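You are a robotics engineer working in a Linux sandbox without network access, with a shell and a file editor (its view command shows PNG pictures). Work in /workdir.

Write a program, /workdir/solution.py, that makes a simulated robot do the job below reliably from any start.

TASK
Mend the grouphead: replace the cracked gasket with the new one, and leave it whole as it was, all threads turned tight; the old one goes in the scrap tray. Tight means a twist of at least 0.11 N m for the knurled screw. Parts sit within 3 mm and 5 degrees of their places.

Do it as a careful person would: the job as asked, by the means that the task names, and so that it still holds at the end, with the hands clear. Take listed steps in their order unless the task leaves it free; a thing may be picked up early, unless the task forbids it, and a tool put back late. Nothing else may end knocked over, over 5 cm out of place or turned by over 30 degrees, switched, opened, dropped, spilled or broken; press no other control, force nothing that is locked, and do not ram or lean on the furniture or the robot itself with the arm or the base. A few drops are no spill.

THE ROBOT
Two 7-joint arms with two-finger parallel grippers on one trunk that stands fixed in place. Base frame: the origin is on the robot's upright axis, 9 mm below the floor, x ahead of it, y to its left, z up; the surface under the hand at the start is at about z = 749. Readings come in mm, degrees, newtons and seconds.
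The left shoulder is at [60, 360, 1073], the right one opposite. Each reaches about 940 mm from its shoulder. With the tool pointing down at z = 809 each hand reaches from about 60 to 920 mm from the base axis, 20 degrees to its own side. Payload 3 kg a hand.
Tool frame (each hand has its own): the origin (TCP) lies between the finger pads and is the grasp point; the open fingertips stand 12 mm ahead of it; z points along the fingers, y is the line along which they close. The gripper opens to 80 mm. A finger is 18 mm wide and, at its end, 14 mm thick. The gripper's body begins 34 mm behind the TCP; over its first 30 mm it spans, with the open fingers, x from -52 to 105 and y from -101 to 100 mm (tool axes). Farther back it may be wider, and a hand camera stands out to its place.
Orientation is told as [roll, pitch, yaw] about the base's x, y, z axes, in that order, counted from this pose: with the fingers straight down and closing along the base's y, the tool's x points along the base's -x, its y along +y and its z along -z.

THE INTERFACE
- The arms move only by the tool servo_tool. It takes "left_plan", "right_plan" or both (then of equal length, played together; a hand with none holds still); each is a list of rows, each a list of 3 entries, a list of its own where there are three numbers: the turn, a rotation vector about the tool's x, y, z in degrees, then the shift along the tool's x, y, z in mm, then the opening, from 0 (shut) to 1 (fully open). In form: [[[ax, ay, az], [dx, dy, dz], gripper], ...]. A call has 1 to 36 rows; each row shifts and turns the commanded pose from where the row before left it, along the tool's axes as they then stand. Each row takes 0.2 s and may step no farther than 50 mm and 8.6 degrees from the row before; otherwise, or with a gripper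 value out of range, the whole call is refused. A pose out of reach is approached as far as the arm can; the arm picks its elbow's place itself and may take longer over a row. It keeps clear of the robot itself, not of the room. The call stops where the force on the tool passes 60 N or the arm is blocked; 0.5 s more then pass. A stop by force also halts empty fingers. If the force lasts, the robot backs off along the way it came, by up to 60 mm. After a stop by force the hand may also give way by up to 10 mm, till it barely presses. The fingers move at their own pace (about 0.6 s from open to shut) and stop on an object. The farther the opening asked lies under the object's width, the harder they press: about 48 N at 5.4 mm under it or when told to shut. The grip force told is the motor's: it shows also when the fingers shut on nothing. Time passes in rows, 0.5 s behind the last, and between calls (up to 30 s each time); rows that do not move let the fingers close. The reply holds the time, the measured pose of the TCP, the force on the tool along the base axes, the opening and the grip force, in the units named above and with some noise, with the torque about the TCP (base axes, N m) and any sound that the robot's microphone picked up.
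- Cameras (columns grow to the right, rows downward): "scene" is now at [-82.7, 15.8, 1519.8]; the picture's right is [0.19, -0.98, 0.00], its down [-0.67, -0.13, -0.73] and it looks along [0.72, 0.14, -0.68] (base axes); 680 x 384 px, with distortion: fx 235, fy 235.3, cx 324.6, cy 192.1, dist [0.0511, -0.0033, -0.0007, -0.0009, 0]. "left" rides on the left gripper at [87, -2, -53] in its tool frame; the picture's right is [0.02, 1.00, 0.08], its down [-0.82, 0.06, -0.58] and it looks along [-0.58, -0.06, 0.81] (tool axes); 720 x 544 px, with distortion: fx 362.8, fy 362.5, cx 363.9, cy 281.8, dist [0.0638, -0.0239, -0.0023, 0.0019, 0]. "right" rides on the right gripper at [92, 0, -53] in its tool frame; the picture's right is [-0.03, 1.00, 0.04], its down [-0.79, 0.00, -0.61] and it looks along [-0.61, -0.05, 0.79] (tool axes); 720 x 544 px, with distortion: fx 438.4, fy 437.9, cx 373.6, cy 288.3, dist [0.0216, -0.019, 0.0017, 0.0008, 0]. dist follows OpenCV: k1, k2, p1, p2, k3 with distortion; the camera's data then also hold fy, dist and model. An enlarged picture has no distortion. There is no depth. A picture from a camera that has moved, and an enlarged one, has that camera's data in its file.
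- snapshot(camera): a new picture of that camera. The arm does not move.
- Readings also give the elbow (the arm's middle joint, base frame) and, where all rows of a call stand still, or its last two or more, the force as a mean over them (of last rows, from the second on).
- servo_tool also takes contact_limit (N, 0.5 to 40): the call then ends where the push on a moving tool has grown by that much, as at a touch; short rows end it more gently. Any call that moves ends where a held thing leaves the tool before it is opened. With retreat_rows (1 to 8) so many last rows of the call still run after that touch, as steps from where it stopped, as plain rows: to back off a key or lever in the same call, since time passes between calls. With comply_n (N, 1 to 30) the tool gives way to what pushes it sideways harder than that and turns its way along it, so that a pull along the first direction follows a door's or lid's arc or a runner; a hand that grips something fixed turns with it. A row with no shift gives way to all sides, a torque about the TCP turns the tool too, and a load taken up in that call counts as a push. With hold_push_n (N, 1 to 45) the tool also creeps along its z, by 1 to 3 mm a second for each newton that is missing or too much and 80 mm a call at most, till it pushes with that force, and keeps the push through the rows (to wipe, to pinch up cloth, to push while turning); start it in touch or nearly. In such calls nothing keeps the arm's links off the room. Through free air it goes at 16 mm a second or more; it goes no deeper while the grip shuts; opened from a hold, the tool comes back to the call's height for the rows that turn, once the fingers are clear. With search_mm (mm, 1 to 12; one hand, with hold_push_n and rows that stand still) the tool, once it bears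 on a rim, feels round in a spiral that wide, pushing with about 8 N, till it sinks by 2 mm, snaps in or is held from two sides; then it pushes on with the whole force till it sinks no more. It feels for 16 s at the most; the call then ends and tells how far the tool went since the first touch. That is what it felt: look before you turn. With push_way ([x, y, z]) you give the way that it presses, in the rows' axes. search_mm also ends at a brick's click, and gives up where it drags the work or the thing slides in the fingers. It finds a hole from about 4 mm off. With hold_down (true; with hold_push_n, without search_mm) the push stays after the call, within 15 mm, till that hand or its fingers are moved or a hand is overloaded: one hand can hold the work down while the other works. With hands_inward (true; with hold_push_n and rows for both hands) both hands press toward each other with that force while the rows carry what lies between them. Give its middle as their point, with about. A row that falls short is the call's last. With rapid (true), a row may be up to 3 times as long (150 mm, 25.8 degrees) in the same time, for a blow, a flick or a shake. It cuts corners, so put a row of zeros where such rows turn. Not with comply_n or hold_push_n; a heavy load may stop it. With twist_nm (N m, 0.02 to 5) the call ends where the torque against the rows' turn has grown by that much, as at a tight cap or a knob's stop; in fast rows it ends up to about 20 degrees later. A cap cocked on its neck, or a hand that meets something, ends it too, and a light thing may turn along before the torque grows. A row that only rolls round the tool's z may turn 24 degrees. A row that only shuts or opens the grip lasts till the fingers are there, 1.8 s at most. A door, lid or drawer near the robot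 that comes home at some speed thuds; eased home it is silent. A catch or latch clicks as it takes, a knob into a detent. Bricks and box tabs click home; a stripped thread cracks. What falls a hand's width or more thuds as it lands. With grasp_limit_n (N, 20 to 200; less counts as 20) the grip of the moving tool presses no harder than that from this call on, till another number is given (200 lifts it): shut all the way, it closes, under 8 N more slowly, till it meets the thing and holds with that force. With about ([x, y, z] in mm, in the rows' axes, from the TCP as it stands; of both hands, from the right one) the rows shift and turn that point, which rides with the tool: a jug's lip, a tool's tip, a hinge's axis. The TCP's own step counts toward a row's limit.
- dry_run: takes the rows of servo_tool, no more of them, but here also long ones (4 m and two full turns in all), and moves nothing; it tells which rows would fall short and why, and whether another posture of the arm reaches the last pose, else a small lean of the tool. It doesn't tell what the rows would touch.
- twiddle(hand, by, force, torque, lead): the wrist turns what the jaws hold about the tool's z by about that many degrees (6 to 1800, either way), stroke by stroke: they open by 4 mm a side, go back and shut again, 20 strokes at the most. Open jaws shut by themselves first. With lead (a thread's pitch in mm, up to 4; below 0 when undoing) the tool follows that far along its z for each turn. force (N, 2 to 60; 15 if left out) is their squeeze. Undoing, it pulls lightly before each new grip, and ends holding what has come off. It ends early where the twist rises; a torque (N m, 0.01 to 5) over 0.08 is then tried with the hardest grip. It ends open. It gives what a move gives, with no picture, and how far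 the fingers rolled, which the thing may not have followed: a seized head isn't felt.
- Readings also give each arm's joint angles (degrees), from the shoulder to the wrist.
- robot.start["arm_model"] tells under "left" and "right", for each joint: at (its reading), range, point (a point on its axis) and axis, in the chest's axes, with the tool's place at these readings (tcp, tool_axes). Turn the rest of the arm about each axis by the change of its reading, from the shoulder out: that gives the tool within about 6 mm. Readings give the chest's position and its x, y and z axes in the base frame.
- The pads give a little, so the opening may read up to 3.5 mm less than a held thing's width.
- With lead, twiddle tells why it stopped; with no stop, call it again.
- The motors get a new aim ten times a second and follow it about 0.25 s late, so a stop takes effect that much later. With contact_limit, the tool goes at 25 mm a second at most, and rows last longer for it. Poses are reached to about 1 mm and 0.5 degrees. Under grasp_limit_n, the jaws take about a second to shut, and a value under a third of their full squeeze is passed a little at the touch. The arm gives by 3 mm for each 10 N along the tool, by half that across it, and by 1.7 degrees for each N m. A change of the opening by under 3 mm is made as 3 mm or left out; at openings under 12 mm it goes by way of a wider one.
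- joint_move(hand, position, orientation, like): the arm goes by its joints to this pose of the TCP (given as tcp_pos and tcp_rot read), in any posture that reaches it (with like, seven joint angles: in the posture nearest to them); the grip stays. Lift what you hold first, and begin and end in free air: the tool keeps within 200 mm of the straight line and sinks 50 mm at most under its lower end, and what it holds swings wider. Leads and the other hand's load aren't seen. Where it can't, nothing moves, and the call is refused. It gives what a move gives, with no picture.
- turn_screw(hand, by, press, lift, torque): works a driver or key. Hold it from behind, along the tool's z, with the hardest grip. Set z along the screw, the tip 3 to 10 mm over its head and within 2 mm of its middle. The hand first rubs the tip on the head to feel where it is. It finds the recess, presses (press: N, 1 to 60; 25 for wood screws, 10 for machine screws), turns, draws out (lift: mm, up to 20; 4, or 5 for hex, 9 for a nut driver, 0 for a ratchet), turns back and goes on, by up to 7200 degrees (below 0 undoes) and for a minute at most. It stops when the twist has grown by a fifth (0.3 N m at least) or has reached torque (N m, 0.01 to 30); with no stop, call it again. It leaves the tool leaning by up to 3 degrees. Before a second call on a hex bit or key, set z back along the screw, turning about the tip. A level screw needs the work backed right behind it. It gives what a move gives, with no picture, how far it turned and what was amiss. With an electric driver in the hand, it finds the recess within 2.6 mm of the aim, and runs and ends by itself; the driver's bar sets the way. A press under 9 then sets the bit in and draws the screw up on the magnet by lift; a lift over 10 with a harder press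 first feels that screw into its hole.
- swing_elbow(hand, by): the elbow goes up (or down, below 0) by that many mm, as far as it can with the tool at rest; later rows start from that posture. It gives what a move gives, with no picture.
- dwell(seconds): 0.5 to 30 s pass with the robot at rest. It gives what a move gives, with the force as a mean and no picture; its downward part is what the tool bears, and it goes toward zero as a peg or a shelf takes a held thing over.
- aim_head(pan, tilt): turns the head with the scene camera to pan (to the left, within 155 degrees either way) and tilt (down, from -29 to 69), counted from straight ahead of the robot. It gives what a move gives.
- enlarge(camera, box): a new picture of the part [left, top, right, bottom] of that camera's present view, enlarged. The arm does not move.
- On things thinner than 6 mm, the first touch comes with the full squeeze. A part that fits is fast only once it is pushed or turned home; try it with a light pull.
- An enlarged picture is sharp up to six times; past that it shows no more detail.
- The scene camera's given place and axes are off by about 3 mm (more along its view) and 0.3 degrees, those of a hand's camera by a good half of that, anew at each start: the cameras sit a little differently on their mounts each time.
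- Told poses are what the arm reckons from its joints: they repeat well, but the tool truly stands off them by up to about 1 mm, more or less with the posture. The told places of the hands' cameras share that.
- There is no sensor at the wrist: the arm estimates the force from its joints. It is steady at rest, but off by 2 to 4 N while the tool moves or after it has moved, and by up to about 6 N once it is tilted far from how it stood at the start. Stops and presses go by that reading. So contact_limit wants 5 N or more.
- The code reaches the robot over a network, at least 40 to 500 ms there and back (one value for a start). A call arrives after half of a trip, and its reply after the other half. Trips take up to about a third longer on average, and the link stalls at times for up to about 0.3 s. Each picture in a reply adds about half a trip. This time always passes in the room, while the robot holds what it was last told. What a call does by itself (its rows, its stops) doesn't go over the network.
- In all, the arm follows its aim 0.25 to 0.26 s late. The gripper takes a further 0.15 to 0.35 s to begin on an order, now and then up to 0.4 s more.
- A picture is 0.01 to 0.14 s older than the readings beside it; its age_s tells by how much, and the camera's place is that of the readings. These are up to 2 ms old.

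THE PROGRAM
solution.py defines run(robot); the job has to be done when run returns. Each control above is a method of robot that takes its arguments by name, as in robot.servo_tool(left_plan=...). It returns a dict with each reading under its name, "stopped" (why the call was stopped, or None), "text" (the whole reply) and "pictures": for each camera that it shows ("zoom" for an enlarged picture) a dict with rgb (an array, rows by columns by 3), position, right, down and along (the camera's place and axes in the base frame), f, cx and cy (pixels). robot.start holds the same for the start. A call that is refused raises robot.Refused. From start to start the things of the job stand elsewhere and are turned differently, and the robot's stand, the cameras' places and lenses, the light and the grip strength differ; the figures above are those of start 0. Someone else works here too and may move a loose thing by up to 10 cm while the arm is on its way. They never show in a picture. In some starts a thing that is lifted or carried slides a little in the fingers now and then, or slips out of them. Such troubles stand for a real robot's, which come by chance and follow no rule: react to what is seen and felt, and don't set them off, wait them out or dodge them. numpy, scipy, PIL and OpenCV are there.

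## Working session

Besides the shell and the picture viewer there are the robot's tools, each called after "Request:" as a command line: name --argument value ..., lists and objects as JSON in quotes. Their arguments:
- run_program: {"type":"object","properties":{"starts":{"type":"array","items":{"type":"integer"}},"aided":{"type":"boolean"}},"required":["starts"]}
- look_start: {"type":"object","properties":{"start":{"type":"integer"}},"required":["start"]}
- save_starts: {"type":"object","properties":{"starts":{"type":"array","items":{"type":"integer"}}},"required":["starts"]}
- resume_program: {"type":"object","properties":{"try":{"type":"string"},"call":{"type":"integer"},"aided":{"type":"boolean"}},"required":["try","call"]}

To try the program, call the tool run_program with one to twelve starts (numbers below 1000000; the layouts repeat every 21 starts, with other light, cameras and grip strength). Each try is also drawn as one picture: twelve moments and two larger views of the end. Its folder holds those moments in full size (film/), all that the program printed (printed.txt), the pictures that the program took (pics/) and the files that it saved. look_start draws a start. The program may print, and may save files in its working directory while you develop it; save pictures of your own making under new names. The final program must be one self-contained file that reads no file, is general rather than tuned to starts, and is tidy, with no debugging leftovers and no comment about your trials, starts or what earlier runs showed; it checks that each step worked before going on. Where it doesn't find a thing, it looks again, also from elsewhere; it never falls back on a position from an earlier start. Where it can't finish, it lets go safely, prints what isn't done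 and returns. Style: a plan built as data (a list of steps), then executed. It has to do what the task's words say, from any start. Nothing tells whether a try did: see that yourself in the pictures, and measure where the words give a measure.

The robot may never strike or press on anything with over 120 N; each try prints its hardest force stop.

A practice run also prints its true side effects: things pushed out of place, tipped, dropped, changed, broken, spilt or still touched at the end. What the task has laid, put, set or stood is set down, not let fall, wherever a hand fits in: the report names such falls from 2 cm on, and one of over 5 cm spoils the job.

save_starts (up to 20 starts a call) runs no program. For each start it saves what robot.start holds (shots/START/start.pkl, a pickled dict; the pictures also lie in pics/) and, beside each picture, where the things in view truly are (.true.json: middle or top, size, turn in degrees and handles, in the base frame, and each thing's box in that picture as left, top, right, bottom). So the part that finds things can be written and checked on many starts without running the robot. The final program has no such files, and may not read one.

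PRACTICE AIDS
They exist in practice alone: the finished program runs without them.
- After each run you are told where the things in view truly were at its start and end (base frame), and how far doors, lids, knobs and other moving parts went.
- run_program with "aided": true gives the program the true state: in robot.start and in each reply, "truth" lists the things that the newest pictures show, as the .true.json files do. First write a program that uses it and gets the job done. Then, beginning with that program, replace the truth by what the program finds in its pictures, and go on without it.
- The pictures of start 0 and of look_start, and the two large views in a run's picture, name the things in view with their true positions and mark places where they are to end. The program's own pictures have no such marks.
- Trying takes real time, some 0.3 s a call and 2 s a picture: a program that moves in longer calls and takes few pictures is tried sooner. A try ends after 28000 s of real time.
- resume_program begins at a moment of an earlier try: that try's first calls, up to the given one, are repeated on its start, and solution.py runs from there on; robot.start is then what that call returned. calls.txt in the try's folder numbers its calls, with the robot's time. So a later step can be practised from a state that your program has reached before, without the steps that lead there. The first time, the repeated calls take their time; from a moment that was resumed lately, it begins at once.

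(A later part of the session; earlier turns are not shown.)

View /workdir/m.png

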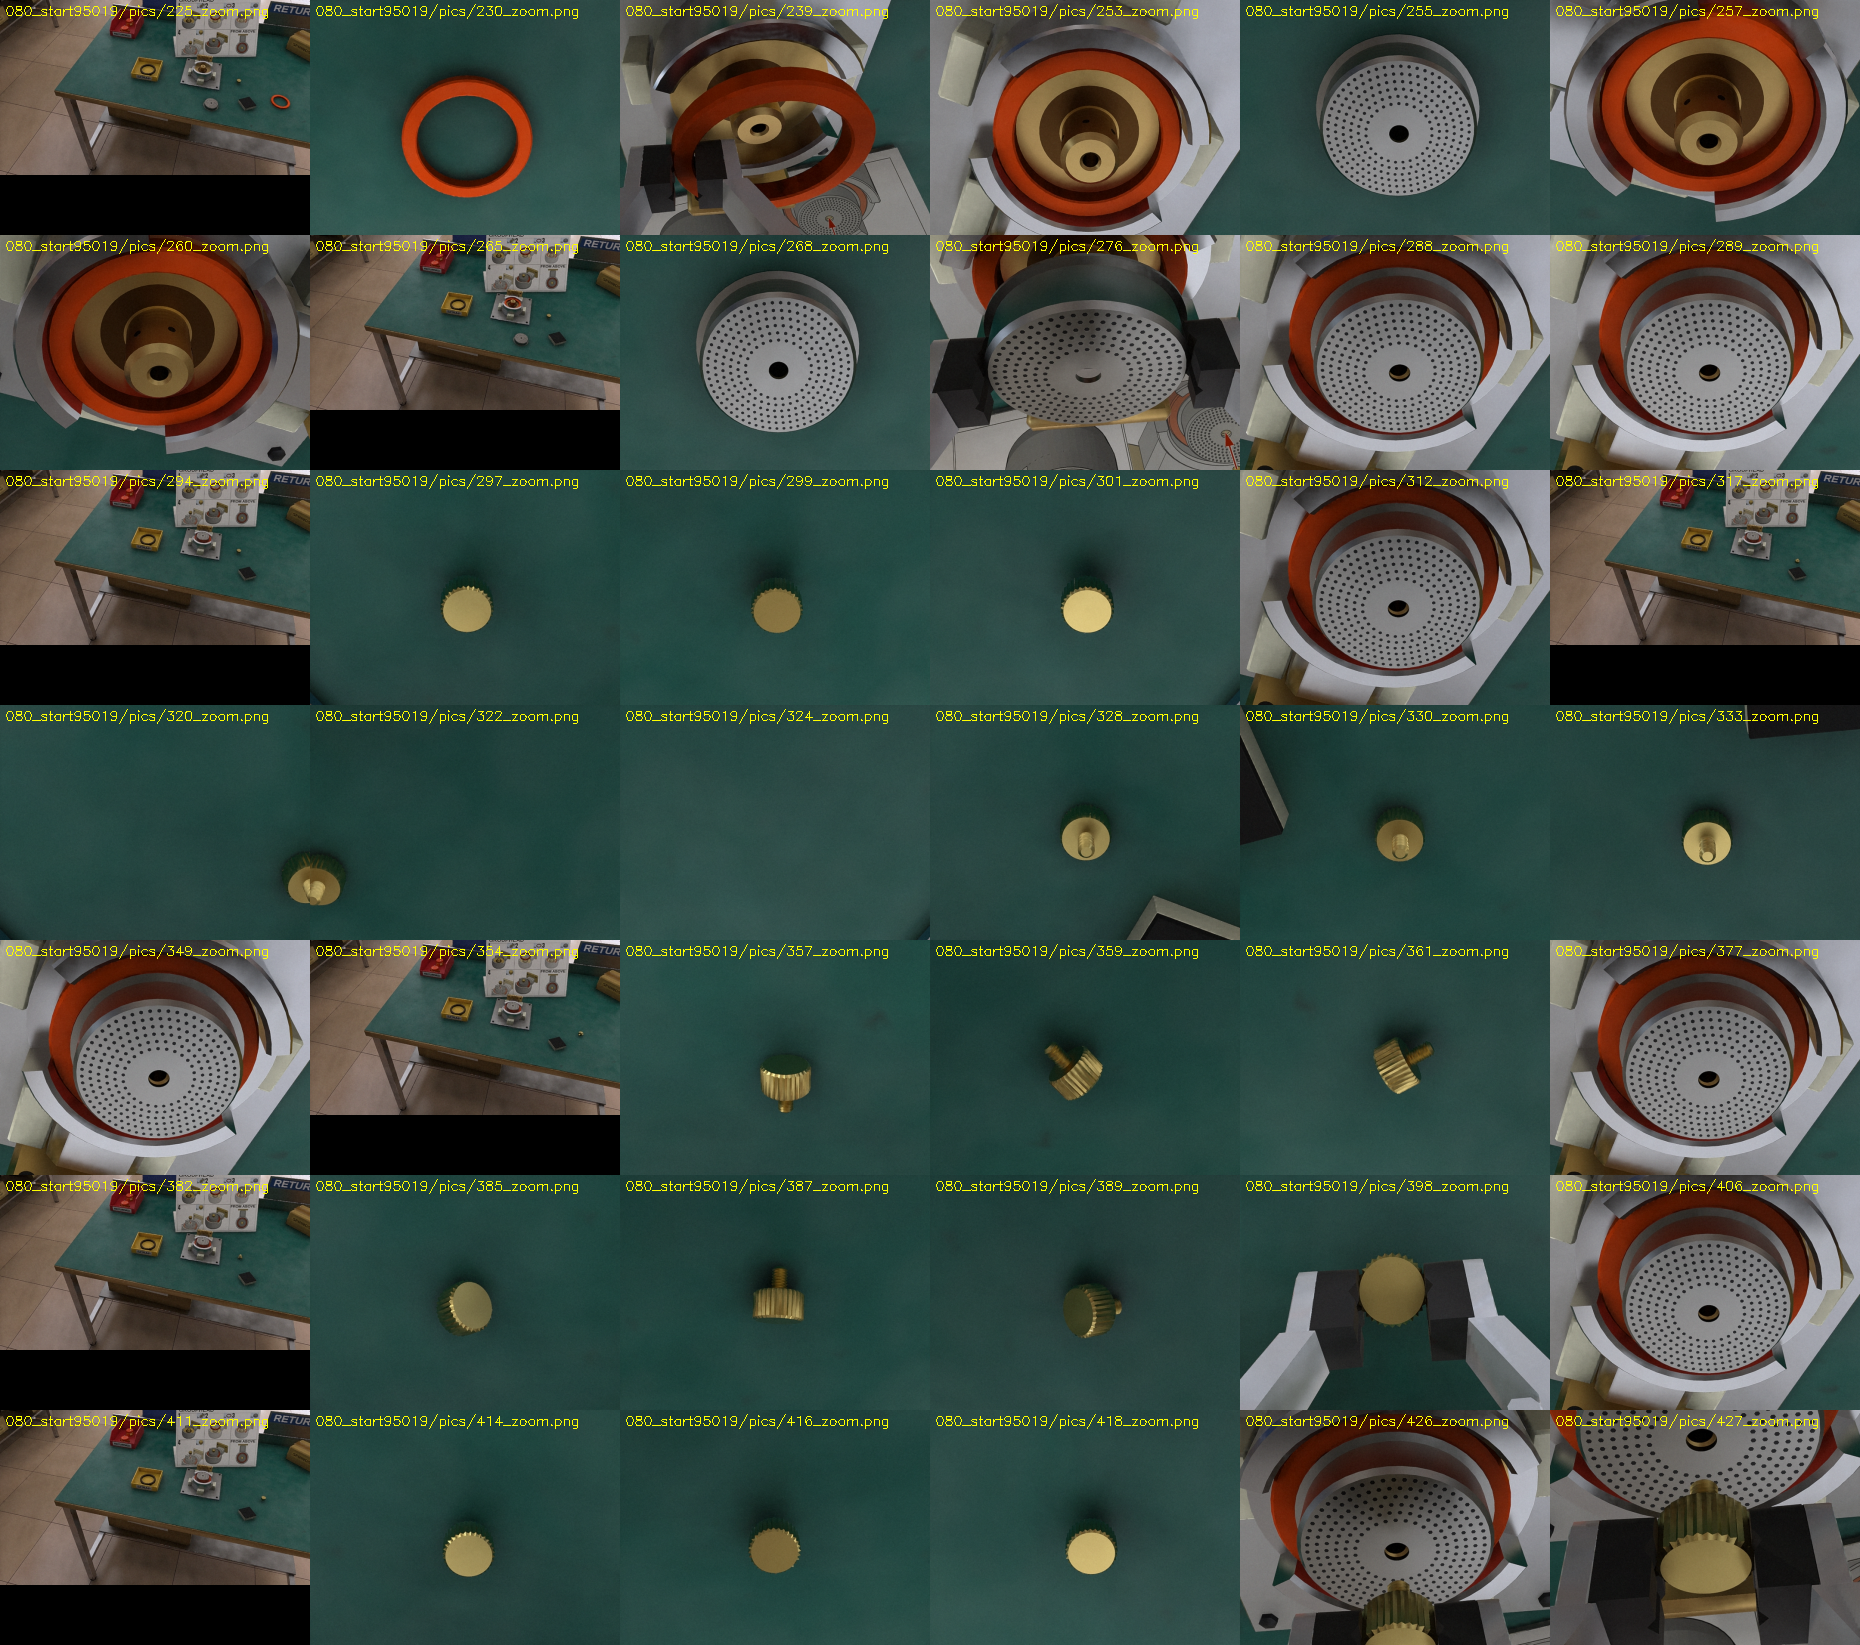

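```bash
cd /workdir && cmp solution.py old/sol_080_final.py && echo identical && python3 -c "import ast;ast.parse(open('solution.py').read());print('parses')" && wc -l solution.py && grep -nE "open\(|np\.load|imread|pickle|truth" solution.py | head
```

```text
identical
parses
1554 solution.py
```

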